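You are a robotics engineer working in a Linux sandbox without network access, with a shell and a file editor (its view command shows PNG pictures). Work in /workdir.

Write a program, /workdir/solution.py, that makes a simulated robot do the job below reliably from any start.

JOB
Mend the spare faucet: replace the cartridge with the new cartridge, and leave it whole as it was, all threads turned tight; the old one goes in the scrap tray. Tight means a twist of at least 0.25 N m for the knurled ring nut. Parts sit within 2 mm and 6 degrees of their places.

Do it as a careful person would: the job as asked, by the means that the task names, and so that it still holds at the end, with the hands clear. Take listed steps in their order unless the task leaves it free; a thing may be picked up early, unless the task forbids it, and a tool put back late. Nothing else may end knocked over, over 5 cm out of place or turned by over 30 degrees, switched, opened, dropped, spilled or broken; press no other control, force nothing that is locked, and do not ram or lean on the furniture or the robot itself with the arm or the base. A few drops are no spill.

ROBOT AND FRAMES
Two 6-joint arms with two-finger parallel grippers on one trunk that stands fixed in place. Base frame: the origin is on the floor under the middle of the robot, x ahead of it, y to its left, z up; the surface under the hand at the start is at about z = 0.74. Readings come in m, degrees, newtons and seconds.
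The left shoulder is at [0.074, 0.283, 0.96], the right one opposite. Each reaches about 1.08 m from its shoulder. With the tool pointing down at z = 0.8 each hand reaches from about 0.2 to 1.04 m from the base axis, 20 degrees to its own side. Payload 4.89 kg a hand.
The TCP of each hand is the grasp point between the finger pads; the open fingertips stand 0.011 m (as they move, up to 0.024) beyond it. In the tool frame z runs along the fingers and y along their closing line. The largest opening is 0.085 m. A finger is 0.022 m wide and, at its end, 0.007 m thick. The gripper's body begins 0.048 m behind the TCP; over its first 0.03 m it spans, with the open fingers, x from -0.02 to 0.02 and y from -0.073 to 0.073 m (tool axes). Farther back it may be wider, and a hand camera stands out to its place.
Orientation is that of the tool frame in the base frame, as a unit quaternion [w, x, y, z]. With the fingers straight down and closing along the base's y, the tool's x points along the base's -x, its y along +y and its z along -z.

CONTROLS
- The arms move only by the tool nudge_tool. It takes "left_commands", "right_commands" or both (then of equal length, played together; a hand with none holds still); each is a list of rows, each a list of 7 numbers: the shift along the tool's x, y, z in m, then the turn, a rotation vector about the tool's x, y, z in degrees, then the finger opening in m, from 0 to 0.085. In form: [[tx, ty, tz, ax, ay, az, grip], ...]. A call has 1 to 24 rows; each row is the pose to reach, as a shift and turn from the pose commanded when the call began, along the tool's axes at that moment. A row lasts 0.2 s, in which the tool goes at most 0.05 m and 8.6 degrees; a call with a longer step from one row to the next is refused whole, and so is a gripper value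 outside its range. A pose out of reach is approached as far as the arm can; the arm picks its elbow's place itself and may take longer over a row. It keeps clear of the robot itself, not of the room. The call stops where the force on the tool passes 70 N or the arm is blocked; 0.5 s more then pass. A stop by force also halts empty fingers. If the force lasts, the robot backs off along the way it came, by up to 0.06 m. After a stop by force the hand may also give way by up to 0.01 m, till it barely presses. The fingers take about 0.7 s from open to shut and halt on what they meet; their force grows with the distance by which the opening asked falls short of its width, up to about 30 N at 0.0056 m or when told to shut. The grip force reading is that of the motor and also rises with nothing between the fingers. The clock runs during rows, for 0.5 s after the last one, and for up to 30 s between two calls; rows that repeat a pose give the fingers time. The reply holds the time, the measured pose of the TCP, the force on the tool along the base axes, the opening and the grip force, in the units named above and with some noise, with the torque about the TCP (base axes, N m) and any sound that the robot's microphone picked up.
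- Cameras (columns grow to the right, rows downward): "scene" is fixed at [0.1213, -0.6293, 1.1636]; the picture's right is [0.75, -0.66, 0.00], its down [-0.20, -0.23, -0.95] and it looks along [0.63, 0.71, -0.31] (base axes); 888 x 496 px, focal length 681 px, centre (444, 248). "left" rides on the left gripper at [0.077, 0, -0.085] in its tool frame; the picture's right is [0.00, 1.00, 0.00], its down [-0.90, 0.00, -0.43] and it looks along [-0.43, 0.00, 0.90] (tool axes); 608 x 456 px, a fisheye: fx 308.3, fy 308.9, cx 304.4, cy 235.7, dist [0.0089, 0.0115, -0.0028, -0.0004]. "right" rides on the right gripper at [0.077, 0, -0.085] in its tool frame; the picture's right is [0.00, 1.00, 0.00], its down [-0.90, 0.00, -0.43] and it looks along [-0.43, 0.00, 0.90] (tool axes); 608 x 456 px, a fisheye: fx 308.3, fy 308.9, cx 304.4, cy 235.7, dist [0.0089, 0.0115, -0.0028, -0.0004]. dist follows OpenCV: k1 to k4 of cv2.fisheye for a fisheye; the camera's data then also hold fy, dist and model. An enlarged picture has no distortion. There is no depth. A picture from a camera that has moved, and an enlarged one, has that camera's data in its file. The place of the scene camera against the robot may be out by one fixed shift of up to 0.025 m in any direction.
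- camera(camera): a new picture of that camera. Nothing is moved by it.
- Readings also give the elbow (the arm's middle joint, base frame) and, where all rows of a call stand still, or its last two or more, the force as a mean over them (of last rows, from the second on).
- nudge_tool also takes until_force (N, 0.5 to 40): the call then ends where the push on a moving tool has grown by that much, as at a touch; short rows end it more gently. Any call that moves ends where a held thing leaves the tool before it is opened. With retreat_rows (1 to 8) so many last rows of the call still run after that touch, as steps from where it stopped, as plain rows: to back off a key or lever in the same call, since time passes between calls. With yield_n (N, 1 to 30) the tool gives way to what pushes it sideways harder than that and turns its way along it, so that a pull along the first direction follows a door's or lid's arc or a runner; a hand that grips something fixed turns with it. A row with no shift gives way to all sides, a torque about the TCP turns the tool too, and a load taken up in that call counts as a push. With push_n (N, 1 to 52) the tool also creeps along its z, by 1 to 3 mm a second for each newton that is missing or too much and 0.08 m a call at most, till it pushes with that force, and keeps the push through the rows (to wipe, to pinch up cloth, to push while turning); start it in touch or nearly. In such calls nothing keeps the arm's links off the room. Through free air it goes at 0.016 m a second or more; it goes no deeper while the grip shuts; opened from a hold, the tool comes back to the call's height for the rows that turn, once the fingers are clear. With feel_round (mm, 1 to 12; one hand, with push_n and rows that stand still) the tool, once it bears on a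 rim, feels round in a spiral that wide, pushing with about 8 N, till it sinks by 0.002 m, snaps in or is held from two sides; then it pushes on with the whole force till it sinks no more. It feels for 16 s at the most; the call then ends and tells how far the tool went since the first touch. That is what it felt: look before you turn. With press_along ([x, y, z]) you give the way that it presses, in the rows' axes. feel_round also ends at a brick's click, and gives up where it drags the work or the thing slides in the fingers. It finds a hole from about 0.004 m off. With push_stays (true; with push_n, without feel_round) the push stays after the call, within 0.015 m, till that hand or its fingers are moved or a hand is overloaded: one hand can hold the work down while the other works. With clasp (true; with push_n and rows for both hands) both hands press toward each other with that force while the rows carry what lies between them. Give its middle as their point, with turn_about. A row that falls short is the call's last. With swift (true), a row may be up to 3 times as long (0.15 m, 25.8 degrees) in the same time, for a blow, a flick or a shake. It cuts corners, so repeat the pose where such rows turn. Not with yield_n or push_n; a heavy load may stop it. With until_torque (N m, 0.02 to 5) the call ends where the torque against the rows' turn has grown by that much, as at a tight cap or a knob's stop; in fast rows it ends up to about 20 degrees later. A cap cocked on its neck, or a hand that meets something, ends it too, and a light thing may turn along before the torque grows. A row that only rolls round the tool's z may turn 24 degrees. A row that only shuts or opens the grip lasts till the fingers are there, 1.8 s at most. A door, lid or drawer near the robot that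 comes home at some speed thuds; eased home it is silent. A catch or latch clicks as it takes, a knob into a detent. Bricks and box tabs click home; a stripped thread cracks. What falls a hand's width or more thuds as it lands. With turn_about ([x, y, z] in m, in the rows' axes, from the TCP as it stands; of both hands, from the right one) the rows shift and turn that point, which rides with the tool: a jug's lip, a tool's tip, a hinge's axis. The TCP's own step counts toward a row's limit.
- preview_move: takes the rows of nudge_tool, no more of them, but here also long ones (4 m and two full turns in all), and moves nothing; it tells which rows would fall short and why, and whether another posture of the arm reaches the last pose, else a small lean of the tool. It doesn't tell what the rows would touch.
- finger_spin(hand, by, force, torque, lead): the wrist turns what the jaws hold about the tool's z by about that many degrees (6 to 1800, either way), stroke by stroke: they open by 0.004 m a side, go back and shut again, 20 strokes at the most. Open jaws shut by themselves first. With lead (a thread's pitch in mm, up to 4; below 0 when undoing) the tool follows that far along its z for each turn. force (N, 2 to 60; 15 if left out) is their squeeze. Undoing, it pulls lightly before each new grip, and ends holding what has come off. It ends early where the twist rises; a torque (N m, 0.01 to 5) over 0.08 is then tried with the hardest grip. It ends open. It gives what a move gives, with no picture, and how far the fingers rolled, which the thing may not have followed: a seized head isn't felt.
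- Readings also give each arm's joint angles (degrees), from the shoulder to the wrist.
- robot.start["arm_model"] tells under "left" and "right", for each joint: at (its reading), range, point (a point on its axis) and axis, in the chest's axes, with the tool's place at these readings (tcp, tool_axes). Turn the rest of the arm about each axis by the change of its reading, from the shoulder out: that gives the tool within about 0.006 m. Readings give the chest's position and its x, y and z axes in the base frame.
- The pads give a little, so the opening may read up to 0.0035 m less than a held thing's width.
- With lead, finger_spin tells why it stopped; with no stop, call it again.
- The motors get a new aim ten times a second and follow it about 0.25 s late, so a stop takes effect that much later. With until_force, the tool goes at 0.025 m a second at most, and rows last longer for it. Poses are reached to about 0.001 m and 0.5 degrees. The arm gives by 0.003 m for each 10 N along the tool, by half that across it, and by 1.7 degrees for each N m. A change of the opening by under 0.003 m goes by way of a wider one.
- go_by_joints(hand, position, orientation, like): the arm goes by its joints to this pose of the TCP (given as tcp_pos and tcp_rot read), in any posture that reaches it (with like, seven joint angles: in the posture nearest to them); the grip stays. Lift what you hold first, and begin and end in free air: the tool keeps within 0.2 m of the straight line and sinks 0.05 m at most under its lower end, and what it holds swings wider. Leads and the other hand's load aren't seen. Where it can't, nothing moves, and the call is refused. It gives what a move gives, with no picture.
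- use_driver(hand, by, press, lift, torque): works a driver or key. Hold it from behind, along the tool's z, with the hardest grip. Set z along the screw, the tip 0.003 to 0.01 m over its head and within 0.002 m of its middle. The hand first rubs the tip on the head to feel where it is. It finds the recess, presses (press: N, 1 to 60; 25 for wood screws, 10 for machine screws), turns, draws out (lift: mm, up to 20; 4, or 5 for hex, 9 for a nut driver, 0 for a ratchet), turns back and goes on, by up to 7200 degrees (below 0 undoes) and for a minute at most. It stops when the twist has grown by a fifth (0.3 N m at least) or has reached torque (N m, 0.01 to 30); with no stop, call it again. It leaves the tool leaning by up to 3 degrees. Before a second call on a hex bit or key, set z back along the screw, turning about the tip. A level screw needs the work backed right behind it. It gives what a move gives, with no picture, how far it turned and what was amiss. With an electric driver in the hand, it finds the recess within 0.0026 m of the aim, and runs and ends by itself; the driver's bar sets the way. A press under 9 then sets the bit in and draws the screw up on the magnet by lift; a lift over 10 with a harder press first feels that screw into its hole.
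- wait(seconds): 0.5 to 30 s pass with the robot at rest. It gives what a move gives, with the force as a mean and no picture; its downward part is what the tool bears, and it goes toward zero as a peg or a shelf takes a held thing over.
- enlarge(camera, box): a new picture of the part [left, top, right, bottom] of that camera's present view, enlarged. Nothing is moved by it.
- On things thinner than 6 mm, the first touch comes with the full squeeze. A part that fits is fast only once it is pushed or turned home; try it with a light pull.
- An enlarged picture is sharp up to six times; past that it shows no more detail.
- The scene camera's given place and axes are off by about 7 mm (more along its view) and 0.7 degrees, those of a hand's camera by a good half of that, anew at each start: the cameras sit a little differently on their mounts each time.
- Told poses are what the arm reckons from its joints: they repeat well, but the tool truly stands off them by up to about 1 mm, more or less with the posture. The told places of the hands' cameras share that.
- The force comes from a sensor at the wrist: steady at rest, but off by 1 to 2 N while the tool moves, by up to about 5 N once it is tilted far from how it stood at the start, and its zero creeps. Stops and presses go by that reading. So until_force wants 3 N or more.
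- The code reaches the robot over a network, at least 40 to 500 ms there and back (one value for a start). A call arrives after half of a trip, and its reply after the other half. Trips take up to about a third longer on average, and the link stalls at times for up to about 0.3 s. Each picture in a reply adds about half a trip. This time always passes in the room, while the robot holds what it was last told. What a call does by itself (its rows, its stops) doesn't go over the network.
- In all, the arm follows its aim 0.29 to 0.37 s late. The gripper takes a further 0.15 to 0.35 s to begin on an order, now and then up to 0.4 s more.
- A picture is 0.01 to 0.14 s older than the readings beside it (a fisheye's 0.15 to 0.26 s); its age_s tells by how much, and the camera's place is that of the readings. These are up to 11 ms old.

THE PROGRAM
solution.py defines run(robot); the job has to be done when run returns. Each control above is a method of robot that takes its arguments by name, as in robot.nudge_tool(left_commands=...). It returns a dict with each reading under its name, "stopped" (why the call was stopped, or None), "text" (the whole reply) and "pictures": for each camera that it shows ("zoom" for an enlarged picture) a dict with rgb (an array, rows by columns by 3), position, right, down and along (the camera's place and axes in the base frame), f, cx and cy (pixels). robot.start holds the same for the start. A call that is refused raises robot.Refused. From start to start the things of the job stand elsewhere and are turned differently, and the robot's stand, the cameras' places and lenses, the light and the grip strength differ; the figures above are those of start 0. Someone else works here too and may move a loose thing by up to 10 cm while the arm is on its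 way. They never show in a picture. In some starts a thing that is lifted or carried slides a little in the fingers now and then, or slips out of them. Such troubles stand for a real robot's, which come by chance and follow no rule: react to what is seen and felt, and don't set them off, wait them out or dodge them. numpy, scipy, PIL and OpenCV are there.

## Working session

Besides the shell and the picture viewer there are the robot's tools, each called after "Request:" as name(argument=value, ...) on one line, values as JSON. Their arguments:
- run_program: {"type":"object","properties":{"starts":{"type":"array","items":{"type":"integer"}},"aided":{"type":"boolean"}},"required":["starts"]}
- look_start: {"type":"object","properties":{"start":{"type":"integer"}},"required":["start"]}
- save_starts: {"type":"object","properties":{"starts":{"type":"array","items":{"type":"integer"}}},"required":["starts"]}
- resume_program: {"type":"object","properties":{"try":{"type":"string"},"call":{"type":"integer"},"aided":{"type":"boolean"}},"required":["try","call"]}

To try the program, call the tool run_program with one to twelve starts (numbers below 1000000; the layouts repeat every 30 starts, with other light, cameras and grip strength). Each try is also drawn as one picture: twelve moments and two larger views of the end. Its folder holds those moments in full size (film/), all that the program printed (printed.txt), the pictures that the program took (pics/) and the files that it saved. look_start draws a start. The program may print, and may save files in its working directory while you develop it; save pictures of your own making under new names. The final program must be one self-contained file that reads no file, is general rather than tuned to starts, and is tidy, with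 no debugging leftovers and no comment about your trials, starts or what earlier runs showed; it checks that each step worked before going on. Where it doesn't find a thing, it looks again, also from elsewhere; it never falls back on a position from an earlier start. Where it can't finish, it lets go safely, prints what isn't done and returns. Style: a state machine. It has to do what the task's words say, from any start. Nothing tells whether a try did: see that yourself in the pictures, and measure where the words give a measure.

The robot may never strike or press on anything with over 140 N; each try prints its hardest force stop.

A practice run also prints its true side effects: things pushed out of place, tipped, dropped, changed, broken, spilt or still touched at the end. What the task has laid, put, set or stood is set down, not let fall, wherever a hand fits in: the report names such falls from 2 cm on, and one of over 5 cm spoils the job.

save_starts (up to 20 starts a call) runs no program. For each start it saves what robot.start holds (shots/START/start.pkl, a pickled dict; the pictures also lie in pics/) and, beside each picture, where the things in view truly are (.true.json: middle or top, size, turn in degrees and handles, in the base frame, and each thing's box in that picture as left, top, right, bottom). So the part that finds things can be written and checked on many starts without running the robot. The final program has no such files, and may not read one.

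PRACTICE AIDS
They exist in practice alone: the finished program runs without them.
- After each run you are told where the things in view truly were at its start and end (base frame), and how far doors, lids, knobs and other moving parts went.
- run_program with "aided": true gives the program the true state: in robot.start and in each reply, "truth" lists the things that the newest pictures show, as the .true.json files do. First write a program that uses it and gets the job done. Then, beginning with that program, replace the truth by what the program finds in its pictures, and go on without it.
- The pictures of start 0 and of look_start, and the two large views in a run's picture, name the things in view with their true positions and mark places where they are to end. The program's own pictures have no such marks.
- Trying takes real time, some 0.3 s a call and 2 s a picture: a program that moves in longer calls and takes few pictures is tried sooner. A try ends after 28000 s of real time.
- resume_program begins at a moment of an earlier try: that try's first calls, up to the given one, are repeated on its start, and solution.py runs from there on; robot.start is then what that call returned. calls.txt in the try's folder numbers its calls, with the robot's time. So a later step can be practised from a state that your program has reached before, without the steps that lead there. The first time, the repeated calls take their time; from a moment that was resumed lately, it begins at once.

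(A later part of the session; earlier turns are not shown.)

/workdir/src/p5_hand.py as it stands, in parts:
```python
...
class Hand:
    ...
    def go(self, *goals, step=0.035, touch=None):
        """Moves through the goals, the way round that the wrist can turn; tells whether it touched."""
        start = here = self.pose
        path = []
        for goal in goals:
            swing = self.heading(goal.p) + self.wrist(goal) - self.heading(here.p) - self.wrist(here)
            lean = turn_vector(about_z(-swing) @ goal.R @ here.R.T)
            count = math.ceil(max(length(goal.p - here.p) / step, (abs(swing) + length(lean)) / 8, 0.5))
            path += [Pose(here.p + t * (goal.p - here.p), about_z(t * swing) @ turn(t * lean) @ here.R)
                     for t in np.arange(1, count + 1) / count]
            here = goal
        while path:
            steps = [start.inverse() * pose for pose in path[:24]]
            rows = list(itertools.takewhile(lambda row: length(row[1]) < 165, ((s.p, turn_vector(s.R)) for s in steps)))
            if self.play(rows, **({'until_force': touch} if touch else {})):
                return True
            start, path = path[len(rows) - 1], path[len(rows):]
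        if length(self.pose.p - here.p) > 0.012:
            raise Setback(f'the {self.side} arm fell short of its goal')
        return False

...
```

```bash
cd /workdir && ls src && wc -l src/* && grep -v "play\|look \|warmth" runs/020_start34/dev.txt | cut -c1-190
```

```text
p1_geom.py
p2_parts.py
p3_view.py
p4_find.py
p5_hand.py
p6_job.py
  174 src/p1_geom.py
   75 src/p2_parts.py
  141 src/p3_view.py
  168 src/p4_find.py
  190 src/p5_hand.py
  619 src/p6_job.py
 1367 total
   0.0 STATE choose None
  10.3   faucet 0.87 (696.1 -7.2 735.8 y18.7 t0.0) T[[0.65, -0.022, 0.796] y19.0 t0 z0.74] 1.6s
  10.3 STATE grasp lever
  16.6   faucet 0.86 (696.1 -9.7 737.4 y18.8 t0.0) T[[0.65, -0.022, 0.796] y19.0 t0 z0.74] 1.5s
  20.9   faucet 0.87 (689.9 -16.5 736.4 y19.0 t0.0) T[[0.65, -0.022, 0.796] y19.0 t0 z0.74] 1.5s
  26.0   faucet 0.90 (690.4 -2.2 735.4 y18.4 t0.0) T[[0.65, -0.022, 0.796] y19.0 t0 z0.74] 1.5s
  31.4   mount [-2.6 -3.6 -5.6] [ 0.25 -0.05 -0.08] (689.4 -9.5 740.0 y18.5 t0.0)
  34.0   faucet 0.90 (689.4 -9.5 740.1 y18.4 t0.0) T[[0.65, -0.022, 0.796] y19.0 t0 z0.74] 1.5s
  40.6   faucet 0.90 (689.4 -9.7 740.1 y18.5 t0.0) T[[0.65, -0.022, 0.796] y19.0 t0 z0.74] 1.6s
  44.4 STATE lift lever
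  44.4     ['heard: pop']
  47.8 STATE park lever
  52.3   load (-0.0 -0.0 24.4 y180.0 t180.0) world (509.3 -5.8 915.5 y0.1 t0.4) match 0.37 T[[0.477, -0.006, 0.926] y1.0 t1 z0.915] 1.1s
  52.3   spot (520.0 80.0 740.0 y0.1 t0.0) 0.2s
  63.4 STATE withdraw lever
  67.7 STATE choose lever
  67.7 STATE grasp dome
  70.7   faucet 0.93 (689.5 -9.8 740.0 y18.7 t0.0) T[[0.65, -0.022, 0.796] y19.0 t0 z0.74] 1.0s
  78.1   faucet 0.92 (689.7 -9.7 740.0 y18.7 t0.0) T[[0.65, -0.022, 0.796] y19.0 t0 z0.74] 1.0s
  81.2 STATE lift dome
  81.2     ['heard: pop']
  84.9 STATE park dome
  89.1   load (-0.0 -0.0 28.5 y-180.0 t180.0) world (510.1 -4.1 911.6 y0.0 t0.3) match 0.38 T[[0.511, -0.004, 0.928] y0.0 t0 z0.911] 0.4s
  89.1   spot (460.0 0.0 740.0 y-0.0 t0.0) 0.1s
  99.6 STATE withdraw dome
 104.1 STATE choose dome
 104.1 STATE grasp ring nut
 107.1   faucet 0.92 (689.3 -9.7 740.0 y18.7 t0.0) T[[0.65, -0.022, 0.796] y19.0 t0 z0.74] 0.7s
 114.2   faucet 0.92 (689.4 -9.7 740.0 y18.8 t0.0) T[[0.65, -0.022, 0.796] y19.0 t0 z0.74] 0.8s
 117.3 STATE unscrew ring nut
 159.0 STATE lift ring nut
 162.7 STATE park ring nut
 169.3   load (0.0 0.0 23.7 y180.0 t180.0) world (510.0 -5.9 915.6 y0.1 t0.2) match 0.41 T[[0.51, -0.006, 0.925] y254.0 t0 z0.915] 0.3s
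 169.3   spot (480.0 -100.0 740.0 y0.1 t0.0) 0.1s
 174.7 TROUBLE Dropped('the ring nut slipped out of the fingers') T[[0.479, -0.1, 0.749] y221.0 t0 z0.74]
 174.7 STATE withdraw ring nut
 179.7 STATE choose ring nut
 179.7 STATE grasp old cartridge
 190.3   faucet 0.92 (691.8 -7.6 739.6 y18.9 t0.0) T[[0.65, -0.022, 0.796] y19.0 t0 z0.74] 0.6s
 193.7   faucet 0.88 (691.0 -9.3 740.1 y18.7 t0.0) T[[0.65, -0.022, 0.796] y19.0 t0 z0.74] 0.6s
 197.9   faucet 0.89 (690.4 -6.4 739.5 y18.7 t0.0) T[[0.65, -0.022, 0.796] y19.0 t0 z0.74] 0.7s
 201.3   mount [-0.7 -0.7 -0.8] [0.1  0.27 0.11] (690.6 -7.8 740.0 y18.6 t0.0)
 203.9   faucet 0.93 (690.5 -7.8 740.1 y18.7 t0.0) T[[0.65, -0.022, 0.796] y19.0 t0 z0.74] 0.7s
 209.7   faucet 0.91 (690.5 -7.7 740.1 y18.7 t0.0) T[[0.65, -0.022, 0.796] y19.0 t0 z0.74] 0.7s
 212.1 STATE lift old cartridge
 215.5 STATE scrap old cartridge
 219.5   tray None [0.818, -0.329, 0.75]
 222.6   tray (816.2 -327.1 744.0 y73.6 t0.0) [0.818, -0.329, 0.75]
 226.2   tray (817.8 -327.9 744.0 y74.1 t0.0) [0.818, -0.329, 0.75]
 227.4   load (-0.7 0.5 77.6 y-179.7 t179.7) world (817.0 -327.9 863.5 y-0.3 t0.5) match 0.84 T[[0.817, -0.328, 0.897] y0.0 t0 z0.862] 0.8s
 236.9 STATE withdraw old cartridge
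 241.5 STATE choose old cartridge
 241.5 STATE grasp old cartridge
 244.2   part old cartridge 0.89 (817.4 -327.3 744.2 y-0.3 t0.0) T[[0.817, -0.328, 0.779] y0.0 t0 z0.744] 0.9s
 246.3   tray (817.8 -327.9 744.0 y74.1 t0.0) [0.818, -0.329, 0.75]
 246.3 STATE choose old cartridge
 246.3 STATE search new cartridge
 254.9   part new cartridge 0.84 (723.3 142.5 737.6 y66.8 t0.0) T[[0.725, 0.145, 0.775] y248.0 t0 z0.74] 0.9s
 254.9 STATE grasp new cartridge
 259.6   part new cartridge 0.92 (724.2 143.1 740.2 y67.3 t0.0) T[[0.725, 0.145, 0.775] y248.0 t0 z0.74] 0.8s
 269.5   part new cartridge 0.89 (724.3 143.9 740.2 y67.4 t0.0) T[[0.725, 0.145, 0.775] y248.0 t0 z0.74] 0.8s
 271.9 STATE lift new cartridge
 276.1 STATE fit new cartridge
 279.3   faucet 0.93 (689.3 -9.6 740.0 y18.8 t0.0) T[[0.65, -0.022, 0.796] y19.0 t0 z0.74] 0.3s
 279.3   load (0.0 0.0 75.2 y-180.0 t180.0) world (689.6 -7.0 865.8 y18.8 t0.1) match 0.40 T[[0.691, -0.006, 0.901] y199.0 t0 z0.866] 0.6s
 294.8 STATE check new cartridge
 298.1   faucet 0.95 (689.3 -9.7 740.0 y18.8 t0.0) T[[0.65, -0.022, 0.796] y19.0 t0 z0.74] 0.3s
 298.1   on faucet new cartridge (0.0 -0.1 1.1 y-0.1 t0.3) T[[0.691, -0.009, 0.859] y199.0 t0 z0.824]
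 298.1 STATE choose new cartridge
 298.1 STATE search ring nut
 306.7   part ring nut 0.88 (478.0 -99.4 741.6 y-5.0 t0.0) T[[0.479, -0.1, 0.749] y221.0 t0 z0.74] 0.1s
 306.7 STATE grasp ring nut
 314.0   part ring nut 0.88 (476.8 -101.2 741.3 y-5.0 t0.0) T[[0.479, -0.1, 0.749] y221.0 t0 z0.74] 0.1s
 324.6   part ring nut 0.85 (477.7 -101.1 740.0 y-5.0 t0.0) T[[0.479, -0.1, 0.749] y221.0 t0 z0.74] 0.1s
 327.0 STATE lift ring nut
 331.8 STATE fit ring nut
 335.2   faucet 0.92 (689.5 -9.8 740.0 y18.6 t0.0) T[[0.65, -0.022, 0.796] y19.0 t0 z0.74] 0.5s
 335.2   load (0.0 0.0 23.5 y-175.0 t180.0) world (689.3 -8.6 915.5 y14.0 t0.3) match 0.56 T[[0.691, -0.008, 0.923] y241.0 t0 z0.914] 0.2s
 347.6 STATE tighten ring nut
 403.6   faucet 0.93 (690.2 -9.6 740.1 y18.5 t0.0) T[[0.65, -0.022, 0.796] y19.0 t0 z0.74] 0.5s
 424.8 STATE check ring nut
 428.5   faucet 0.94 (689.6 -9.8 740.0 y18.5 t0.0) T[[0.65, -0.022, 0.796] y19.0 t0 z0.74] 0.4s
 428.5   on faucet ring nut (-0.2 0.0 1.1 y0.0 t0.8) T[[0.69, -0.009, 0.855] y223.0 t0 z0.846]
 428.5 STATE choose ring nut
 428.5 STATE grasp dome
 432.2   part dome 0.85 (459.2 -1.0 740.8 y-0.0 t0.0) T[[0.461, 0.0, 0.757] y0.0 t0 z0.74] 0.1s
 442.6   part dome 0.88 (460.2 -1.1 739.9 y-0.0 t0.0) T[[0.461, 0.0, 0.757] y0.0 t0 z0.74] 0.1s
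 444.9 STATE lift dome
 449.5 STATE fit dome
 452.9   faucet 0.85 (689.3 -9.6 740.0 y18.7 t0.0) T[[0.65, -0.022, 0.796] y19.0 t0 z0.74] 0.6s
 452.9   load (-0.2 -0.4 34.2 y-180.0 t178.8) world (690.3 -10.6 906.4 y18.3 t0.8) match 0.82 T[[0.692, -0.01, 0.922] y18.0 t1 z0.905] 0.3s
 456.6     ['heard: snap']
 466.1 STATE check dome
 469.6   faucet 0.92 (689.7 -9.9 740.0 y18.7 t0.0) T[[0.65, -0.022, 0.796] y19.0 t0 z0.74] 0.6s
 469.6   on faucet dome (0.1 -0.0 0.6 y0.0 t0.1) T[[0.69, -0.009, 0.857] y18.0 t0 z0.84]
 469.6 STATE choose dome
 469.6 STATE grasp lever
 473.4   part lever 0.84 (519.8 78.4 741.1 y0.8 t0.0) T[[0.489, 0.079, 0.751] y1.0 t0 z0.74] 0.3s
 484.0   part lever 0.85 (521.3 78.7 739.4 y1.5 t0.0) T[[0.489, 0.079, 0.751] y1.0 t0 z0.74] 0.3s
 486.6 STATE lift lever
 491.6 STATE fit lever
 494.8   faucet 0.88 (689.5 -9.5 740.0 y18.5 t0.0) T[[0.65, -0.022, 0.796] y19.0 t0 z0.74] 0.8s
 494.8   load (-0.0 0.0 24.3 y180.0 t180.0) world (690.4 -9.2 914.7 y19.0 t0.2) match 0.60 T[[0.66, -0.019, 0.924] y19.0 t0 z0.913] 0.4s
 498.3     ['heard: snap']
 506.9 STATE check lever
 510.0   faucet 0.93 (689.4 -9.8 740.0 y18.7 t0.0) T[[0.65, -0.022, 0.796] y19.0 t0 z0.74] 0.8s
 510.0   on faucet lever (0.0 -0.0 0.7 y-0.9 t0.2) T[[0.659, -0.019, 0.889] y18.0 t0 z0.878]
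 510.0 STATE choose lever
 510.0 STATE inspect lever
 519.4   part old cartridge 0.89 (817.5 -327.4 744.5 y179.4 t0.0) T[[0.817, -0.328, 0.779] y0.0 t0 z0.744] 0.6s
 521.2   tray (817.8 -327.7 744.0 y73.7 t0.0) [0.818, -0.329, 0.75]
 521.2 STATE finish old cartridge
 521.2 STATE withdraw old cartridge
```

View /workdir/runs/020_start34/film.png

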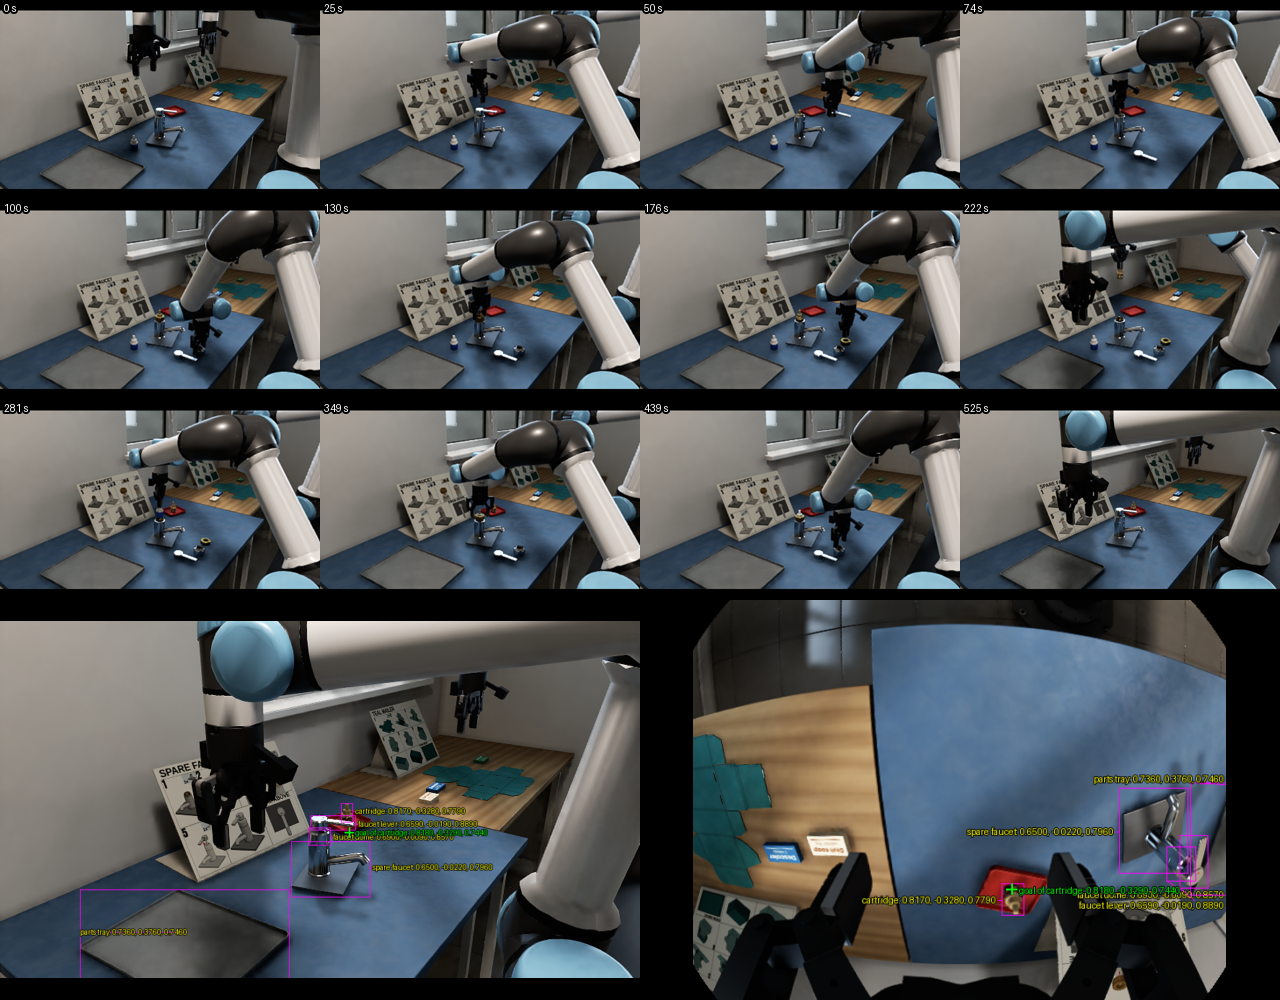

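```bash
cd /workdir
awk '$1>114 && $1<163 || $1>279 && $1<296 || $1>335 && $1<349 || $1>385 && $1<426 || $1>452 && $1<467|| $1>494 && $1<508' runs/020_start34/dev.txt | grep "play\|STATE\|heard" | sed "s/{'until_//; s/  */ /g" | cut -c1-130
```

```text
 117.3 play 1 l p[689.7 -8.8 869.7] yaw 18.8 w 47.2 F[ 0.6 -1.4 0. ] Tz -0.02
 117.3 STATE unscrew ring nut
 118.8 play 4 l p[689.6 -8.8 869.7] yaw 18.8 w 47.2 F[-4.4 1.8 9.5] Tz 0.02
 120.7 play 6 l p[689.7 -8.8 869.7] yaw 30.7 w 47.2 F[-0.4 0.4 6.2] Tz -0.04
 121.7 play 1 l p[689.7 -8.9 869.7] yaw 36.7 w 47.2 F[-2.5 1.1 8.7] Tz -0.05
 123.2 play 4 l p[689.7 -8.9 869.7] yaw 36.8 w 47.2 F[-0.3 0.1 1.2] Tz 0.02
 124.9 play 5 l p[690.4 -8.9 870.1] yaw 137.7 w 47.2 F[ 2.8 2.7 -0.4] Tz -0.04
 126.2 play 1 l p[689.6 -9.2 870. ] yaw 137.8 w 58.4 F[-0.4 0. -0.3] Tz 0.00
 129.7 play 14 l p[689.5 -9.3 870. ] yaw 173.6 w 58.4 F[-0.7 0.1 0.3] Tz 0.00
 131.7 play 1 l p[689.9 -8.5 870.1] yaw 173.8 w 48.0 F[-3. 4.5 1.2] Tz 0.01
 135.2 play 14 l p[689.7 -8.4 871.4] yaw 138.1 w 48.0 F[ 0.6 4.9 -0.2] Tz -0.03
 137.8 play 1 l p[689.7 -8.4 871.3] yaw 138.5 w 58.0 F[-0.4 0.3 -0.9] Tz 0.00
 141.3 play 14 l p[689.6 -9.4 871.3] yaw 173.1 w 58.0 F[-0.8 0.4 -0.1] Tz -0.01
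 143.4 play 1 l p[689.9 -8.4 872.1] yaw 173.1 w 47.6 F[-0.2 3.6 2.7] Tz 0.02
 147.0 play 14 l p[689.6 -8.4 873.6] yaw 137.8 w 47.6 F[2. 2.6 1.8] Tz -0.06
 148.3 play 1 l p[688.9 -9. 872.5] yaw 138.1 w 57.6 F[-0.7 0.5 -0.3] Tz 0.01
 151.9 play 14 l p[689.2 -9.2 872.6] yaw 173.5 w 57.6 F[-0.5 0.2 0.1] Tz -0.01
 154.0 play 1 l p[689.7 -8.7 872.9] yaw 173.5 w 47.6 F[-2.5 4.4 0.6] Tz 0.02
 157.5 play 14 l p[689.5 -8.7 874.2] yaw 137.9 w 47.6 F[ 1.2 2.2 -0.5] Tz -0.01
 159.0 play 4 l p[689.6 -8.8 876.6] yaw 137.7 w 47.6 F[-0.8 -0.3 -1. ] Tz -0.01
 159.0 STATE lift ring nut
 161.3 play 8 l p[689.5 -8.8 891. ] yaw 137.7 w 47.6 F[-0.7 0.5 -0.9] Tz -0.01
 162.7 play 3 l p[689.2 -8.7 940.2] yaw 137.7 w 47.6 F[-1. 0.3 -0.8] Tz -0.03
 162.7 STATE park ring nut
 281.3 play 1 l p[689.7 -10. 934.8] yaw 18.8 w 8.8 F[-0.6 0.6 -0.4] Tz 0.01
 282.2 play 1 l p[689.7 -10. 935. ] yaw 18.8 w 8.8 F[-0.4 0.7 -0.8] Tz 0.00
 284.8 play 24 force': 4} STOP l p[689.3 -9.6 924. ] yaw 18.8 w 8.8 F[-0.9 0.7 -1.2] Tz -0.01
 286.3 play 4 l p[689.4 -9.5 919.9] yaw 18.8 w 8.8 F[-0.8 0.5 -0.5] Tz -0.02
 290.3 play 16 force': 4} STOP l p[688.8 -9.3 899.4] yaw 18.8 w 8.8 F[-0.7 0.8 0.8] Tz 0.01
 291.8 play 4 l p[688.8 -9.4 899.3] yaw 18.8 w 8.8 F[-2.3 2. 9.9] Tz 0.00
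 293.3 play 4 l p[688.8 -9.3 899.3] yaw 18.8 w 8.8 F[-0.9 1.2 2.3] Tz -0.01
 294.8 play 1 l p[689.5 -10.1 898.2] yaw 18.8 w 44.9 F[-0.6 0.2 0.4] Tz -0.01
 294.8 STATE check new cartridge
 337.9 play 6 l p[689.3 -10.3 896.6] yaw 19.0 w 47.6 F[-0.5 0.1 -0.8] Tz 0.00
 338.8 play 1 l p[689.1 -10.2 896.4] yaw 19.0 w 47.6 F[-0.5 0.2 -0.8] Tz -0.01
 342.6 play 17 force': 4} STOP l p[689.2 -8.9 875.2] yaw 19.0 w 47.2 F[-1.1 0.9 -0.8] Tz -0.02
 344.1 play 4 l p[689.2 -8.9 875.2] yaw 19.0 w 47.2 F[-5.3 4.7 9.8] Tz -0.05
 345.6 play 4 l p[689.2 -8.9 875.2] yaw 19.0 w 47.2 F[-3.7 3.5 1.7] Tz -0.06
 347.6 play 1 l p[689.1 -8.9 875.2] yaw 19.0 w 66.4 F[-0.2 -0.1 -0.3] Tz -0.02
 347.6 STATE tighten ring nut
 387.8 play 22 torque': 0.15} l p[689.4 -8.7 870.5] yaw 173.7 w 47.2 F[-3.3 5.2 3.8] Tz 0.02
 389.5 play 1 l p[689.4 -8.7 870.5] yaw 173.6 w 59.5 F[-0.3 0. -0.4] Tz -0.03
 390.8 play 3 l p[690. -9.3 870.4] yaw 173.6 w 59.5 F[-0.3 0. -0.1] Tz -0.02
 394.3 play 14 l p[689.5 -9.6 870.1] yaw 138.1 w 59.5 F[-0.7 0.1 -1. ] Tz -0.02
 396.3 play 1 l p[690.3 -8.5 870.7] yaw 138.2 w 48.0 F[2.3 1.5 1. ] Tz -0.03
 397.6 play 3 l p[690.3 -8.5 870.6] yaw 138.1 w 48.0 F[1.4 3.1 3.4] Tz 0.01
 400.4 play 22 torque': 0.15} STOP l p[688.6 -8.8 868.5] yaw 3.3 w 47.2 F[-0.3 0.9 -0.3] Tz -0.34
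 401.7 play 1 l p[688.7 -8.8 868.5] yaw 3.9 w 60.8 F[-0.8 0.5 -0.4] Tz 0.01
 402.6 play 1 l p[688.7 -8.8 869. ] yaw 18.6 w 60.8 F[-0.8 0.4 -0.1] Tz -0.02
 405.2 play 1 l p[690. -8.9 868.9] yaw 18.6 w 60.8 F[-0.3 0.2 -0.5] Tz -0.01
 407.1 play 1 l p[690.2 -8.6 869. ] yaw 18.6 w 47.6 F[-0.1 3.7 -0.1] Tz -0.10
 408.7 play 4 l p[690.2 -8.6 868.9] yaw 18.8 w 47.6 F[-3.3 5.9 8.8] Tz 0.18
 409.6 play 1 l p[690.1 -8.6 868.8] yaw 16.8 w 47.6 F[-3.1 4.7 9.2] Tz 0.53
 412.6 play 1 l p[690.2 -8.6 868.6] yaw 14.3 w 48.0 F[-2. 5.2 7.9] Tz 0.70
 415.7 play 1 l p[690.2 -8.7 868.3] yaw 11.1 w 48.0 F[-3. 4.9 6.7] Tz 0.63
 418.8 play 1 l p[690.1 -8.7 867.8] yaw 7.8 w 48.0 F[-1.9 5. 5.9] Tz 0.54
 423.3 play 1 l p[690.1 -8.7 867.4] yaw 7.0 w 60.1 F[-0.3 0.6 -0.6] Tz -0.01
 424.8 play 4 l p[689.6 -10. 869.4] yaw 6.5 w 60.1 F[ 0.3 0.4 -0.3] Tz -0.04
 424.8 STATE check ring nut
 455.7 play 5 l p[688.3 -8.7 905. ] yaw 18.3 w 52.0 F[-0.4 0.6 -1.2] Tz -0.02
 456.6 play 1 l p[688.3 -8.7 905.2] yaw 18.3 w 52.0 F[-0.3 0.6 -1.2] Tz -0.02
 456.6 ['heard: snap']
 461.8 play 23 force': 4} STOP l p[688.7 -8.7 874.9] yaw 18.3 w 52.0 F[ 0.3 0.2 -2.2] Tz 0.00
 463.3 play 4 l p[688.7 -8.7 874.9] yaw 18.3 w 52.4 F[0.5 2.7 6.7] Tz -0.04
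 464.8 play 4 l p[688.7 -8.7 874.9] yaw 18.3 w 52.0 F[ 3. 1.6 -0.3] Tz -0.05
 466.1 play 1 l p[688.5 -8.8 874.6] yaw 18.3 w 70.5 F[ 0.4 0.4 -0.2] Tz -0.02
 466.1 STATE check dome
 497.4 play 2 l p[689.6 -9.6 926.2] yaw 18.4 w 43.6 F[-0.3 0.3 -1.3] Tz 0.01
 498.3 play 1 l p[689.6 -9.6 925.4] yaw 18.5 w 43.6 F[ 0.3 0.1 -1.4] Tz 0.00
 498.3 ['heard: snap']
 502.5 play 18 force': 4} STOP l p[689.3 -9.1 903.6] yaw 18.5 w 43.6 F[-0.6 1.7 -2.9] Tz -0.02
 504.1 play 4 l p[689.3 -9.1 903.6] yaw 18.5 w 43.6 F[-2. 2.2 6.9] Tz -0.02
 505.6 play 4 l p[689.3 -9.1 903.6] yaw 18.5 w 43.6 F[-0.1 1. 0.1] Tz -0.02
 506.9 play 1 l p[689.3 -9.1 903.5] yaw 18.5 w 62.4 F[-0.2 0.5 -0.1] Tz -0.02
 506.9 STATE check lever
```

```bash
cd /workdir && ls && cat build.sh && wc -l src/* && cat src/p1_geom.py src/p2_parts.py
```

```text
base.py
build.sh
cal.pkl
dev.py
dv.py
e.py
lg.py
mont.py
o1.txt
o2.txt
pics
runs
shots
solution.py
src
start0
t1.py
t2.py
t3.py
t4.py
t5.py
t6.py
t7.py
t8.py
t9.py
tl.py
#!/bin/sh
# usage: build.sh [extra dev files]
cd /workdir; cat src/p*.py "$@" > solution.py; python3 -c "exec(open('solution.py').read().split('# ======== DEV')[0])" && wc -l solution.py
  174 src/p1_geom.py
   75 src/p2_parts.py
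  141 src/p3_view.py
  168 src/p4_find.py
  190 src/p5_hand.py
  619 src/p6_job.py
 1367 total
import collections
import itertools
import math

import cv2
import numpy as np
from scipy.spatial.transform import Rotation

MM = 0.001
TABLE = 0.74
UP = np.array([0.0, 0.0, 1.0])


# ---------------------------------------------------------------- geometry

def turn(vector):
    """Rotation matrix of a rotation vector in degrees."""
    return cv2.Rodrigues(np.radians(np.asarray(vector, float)))[0]


def turn_vector(matrix):
    return Rotation.from_matrix(matrix).as_rotvec(degrees=True)


def about_z(degrees):
    return turn([0, 0, degrees])


def wrap(degrees, period=360.0):
    return (degrees + period / 2) % period - period / 2


def bearing(vector):
    return math.degrees(math.atan2(vector[1], vector[0]))


def length(vector):
    return float(np.linalg.norm(vector))


def aligning(start, end):
    """The least rotation that takes one unit vector to another."""
    axis = np.cross(start, end)
    return turn(axis / (length(axis) + 1e-12) * math.degrees(math.atan2(length(axis), start @ end)))


class Pose:
    """A rigid placing: origin p and axes R (columns)."""

    def __init__(self, p=(0, 0, 0), R=None):
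        self.p = np.array(p, float)
        self.R = np.eye(3) if R is None else np.array(R, float)

    def __mul__(self, other):
        return Pose(self.p + self.R @ other.p, self.R @ other.R)

    def inverse(self):
        return Pose(-self.R.T @ self.p, self.R.T)

    def carry(self, points):
        return np.asarray(points, float) @ self.R.T + self.p

    def local(self, points):
        return (np.asarray(points, float) - self.p) @ self.R

    def shifted(self, shift, spin=(0, 0, 0)):
        """Shifted, and turned about its own origin, along the outer axes."""
        return Pose(self.p + shift, turn(spin) @ self.R)

    @property
    def yaw(self):
        return bearing(self.R[:, 0])

    @property
    def tilt(self):
        return math.degrees(math.acos(np.clip(self.R[2, 2], -1, 1)))


# ---------------------------------------------------------------- shapes

class Lathe:
    """A turned piece, given by its closed (radius, height) section in mm."""
    CELL = 0.25 * MM

    def __init__(self, section, rings=None):
        self.section = np.array(section, float) * MM
        self.rings = self.section if rings is None else np.array(rings, float).reshape(-1, 2) * MM
        self.low = self.section[:, 1].min() - 2 * self.CELL
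        cells = (self.section - [0, self.low]) / self.CELL
        solid = np.zeros(np.ceil(cells.max(0)[::-1]).astype(int) + 3, np.uint8)
        cv2.fillPoly(solid, [np.round(cells).astype(np.int32)], 1)
        self.solid = cv2.erode(solid, np.ones((3, 3), np.uint8), borderType=cv2.BORDER_REPLICATE) > 0

    def contains(self, points):
        column = (np.hypot(points[..., 0], points[..., 1]) / self.CELL + 0.5).astype(int)
        row = ((points[..., 2] - self.low) / self.CELL + 0.5).astype(int)
        return self.solid[np.clip(row, 0, len(self.solid) - 1), np.minimum(column, self.solid.shape[1] - 1)]

    def outline(self, eye, spacing):
        for radius, height in self.rings:
            angle = np.linspace(0, 2 * np.pi, int(2 * np.pi * radius / spacing), endpoint=False)
            cos, sin = np.cos(angle), np.sin(angle)
            yield np.c_[radius * cos, radius * sin, height + 0 * cos], np.c_[-sin, cos, 0 * cos]
        distance, toward = math.hypot(eye[0], eye[1]), math.atan2(eye[1], eye[0])
        for (r0, z0), (r1, z1) in zip(self.section, self.section[1:]):
            if z1 - z0 > 4 * MM and r0 == r1 and 0 < r0 < distance:
                for angle in toward + math.acos(r0 / distance) * np.array([-1, 1]):
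                    x, y = r0 * math.cos(angle), r0 * math.sin(angle)
                    yield segment([x, y, z0], [x, y, z1], spacing)

    def hull(self):
        angle = np.radians(np.arange(0, 360, 22.5))
        section = np.vstack([np.linspace(a, b, 1 + int(length(b - a) / (10 * MM)), endpoint=False)
                             for a, b in zip(self.section, self.section[1:])])
        return np.vstack([np.c_[r * np.cos(angle), r * np.sin(angle), z + 0 * angle] for r, z in section])


class Block:
    """A box, given by its spans in mm; edges is 'all', 'top' or 'none'."""

    def __init__(self, x, y, z, edges='all'):
        self.spans, self.edges = np.array([x, y, z], float) * MM, edges

    def contains(self, points):
        inside = np.ones(points.shape[:-1], bool)
        for axis, (low, high) in enumerate(self.spans):
            inside &= (points[..., axis] > low + 0.2 * MM) & (points[..., axis] < high - 0.2 * MM)
        return inside

    def outline(self, eye, spacing):
        corners = list(itertools.product(*self.spans))
        for a in range(8):
            for bit in (1, 2, 4):
                if not a & bit and (self.edges == 'all' or self.edges == 'top' and a & 1):
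                    yield segment(corners[a], corners[a | bit], spacing)

    def hull(self):
        ticks = [np.linspace(low, high, 2 + int((high - low) / (10 * MM))) for low, high in self.spans]
        return np.array(list(itertools.product(*ticks)))


def segment(start, end, spacing):
    start, span = np.array(start, float), np.subtract(end, start)
    count = max(1, round(length(span) / spacing))
    return start + np.outer((np.arange(count) + 0.5) / count, span), np.tile(span / length(span), (count, 1))


class Shape:
    """Pieces, each with its pose in the shape's frame."""
    SIGHT = np.r_[np.arange(1.2, 50, 1.6), np.arange(50, 200, 4.0)] * MM

    def __init__(self, *pieces):
        self.pieces = [piece if isinstance(piece, tuple) else (piece, Pose()) for piece in pieces]
        self.hull = np.vstack([place.carry(piece.hull()) for piece, place in self.pieces])

    def joined(self, other, pose):
        return Shape(*self.pieces, *[(piece, pose * place) for piece, place in other.pieces])

    def hides(self, points, eye):
        rays = eye - points
        rays /= np.linalg.norm(rays, axis=1, keepdims=True)
        hidden = np.zeros(len(points), bool)
        for piece, place in self.pieces:
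            path = place.local(points)[:, None] + self.SIGHT[:, None] * (rays @ place.R)[:, None]
            hidden |= piece.contains(path).any(1)
        return hidden

    def edges(self, eye, spacing):
        """Points on the edges that the shape turns to the eye, with their directions."""
        found = [(place.carry(points), along @ place.R.T) for piece, place in self.pieces
                 for points, along in piece.outline(place.local(eye), spacing)]
        points, along = (np.vstack(column) for column in zip(*found))
        seen = ~self.hides(points, eye)
        return points[seen], along[seen]


# ---------------------------------------------------------------- the faucet and its parts
# Each frame has z up from the foot of the thing; spout and handle point along -x.

def disc(radius, x, y, z):
    return Lathe([(0, -1), (radius, -1), (radius, 0), (0, 0)], [(radius, 0)]), Pose(np.array([x, y, z]) * MM)


def bar(radius, start, end):
    """A round bar in the plane y = 0."""
    start, span = np.array(start, float), np.subtract(end, start)
    section = [(0, 0), (radius, 0), (radius, length(span)), (0, length(span))]
    return Lathe(section, []), Pose(start * MM, turn([0, math.degrees(math.atan2(span[0], span[2])), 0]))


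class Part:
    """A part of the faucet and the way to handle it; lengths are given in mm.

    seat: height of its foot when fitted; entry: how far above that it first engages;
    hold: height of the TCP over its foot; width and opening: the fingers on it and before;
    period: the turn after which it looks the same, 0 if it is round."""

    def __init__(self, name, shape, seat, entry, hold, width, opening, period=0, snaps=False):
        self.name, self.shape, self.period, self.snaps = name, shape, period, snaps
        self.seat = Pose(UP * seat * MM)
        self.entry, self.hold, self.width, self.opening = entry * MM, hold * MM, width * MM, opening * MM
        self.middle = UP * shape.hull[:, 2].max() / 2

    def resting(self, orientation):
        """Its pose on the table in that orientation, with its middle over the origin."""
        middle = orientation @ self.middle
        return Pose([-middle[0], -middle[1], TABLE - (self.shape.hull @ orientation[2]).min()], orientation)

    def yaws(self, step):
        return np.arange(0, self.period, step) if self.period else [0]


BODY = Shape(
    Block((-85, 44.7), (-85, 85), (0, 9), 'top'),
    Lathe([(0, 9), (26.5, 9), (26.5, 98.5), (25, 100), (20.7, 100), (20.7, 111), (19.7, 112), (18.3, 111),
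           (18.3, 84), (0, 84)], [(26.5, 98.5), (20.7, 111), (18.3, 111)]),
    bar(11.5, (-22, 0, 47), (-116, 0, 70.5)),
    Block((-131, -112), (-11, 11), (52, 82), 'none'))
CARTRIDGE = Shape(
    Lathe([(0, 0), (16, 0), (17.5, 1.5), (17.5, 35.5), (12, 35.5), (12, 48.4), (0, 48.4)],
          [(17.5, 1.5), (17.5, 29.5), (17.5, 35.5), (12, 48.4)]),
    Block((-4.5, 4.5), (-4.5, 4.5), (48.4, 69)),
    Block((-2.3, 2.3), (17, 20.3), (20.7, 26.3)),
    Block((-2.3, 2.3), (-20.3, -17), (20.7, 26.3)))
OLD, NEW = (Part(name, CARTRIDGE, seat=84, entry=28, hold=75, width=9, opening=45, period=180)
            for name in ('old cartridge', 'new cartridge'))
NUT = Part('ring nut', Shape(
    Lathe([(21, 0), (24, 0), (24, 16.5), (23, 18), (12.7, 18), (12.7, 14), (21, 14)],
          [(21, 0), (24, 0), (23, 18), (12.7, 18)])),
    seat=106, entry=16, hold=23.5, width=47.5, opening=66)
DOME = Part('dome', Shape(
    Lathe([(25, 0), (26.5, 0), (26.5, 25), (24.5, 28.5), (15.25, 32.75), (13.25, 29.75), (13.25, 26), (25, 25)],
          [(26.5, 0), (26.5, 25), (24.5, 28.5), (15.25, 32.75), (13.25, 29.75)])),
    seat=100, entry=24, hold=28, width=52, opening=70, snaps=True)
LEVER = Part('lever', Shape(
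    Lathe([(0, 0), (21.7, 0), (21.7, 18.7), (18.75, 22), (0, 22)], [(21.7, 0), (21.7, 18.7), (18.75, 22)]),
    Block((-86.5, -20), (-9.2, 9.2), (11, 18.5), 'top'),
    disc(2.3, -9, -4, 22), disc(2.3, -9, 4, 22)),
    seat=138, entry=16, hold=24, width=43.6, opening=62, period=360, snaps=True)
ASSEMBLY = [NEW, NUT, DOME, LEVER]
PITCH = 1.5 * MM
THREAD = 4.5 * MM


def faucet_shape(parts):
    shape = BODY
    for part in parts:
        shape = shape.joined(part.shape, part.seat)
    return shape
```

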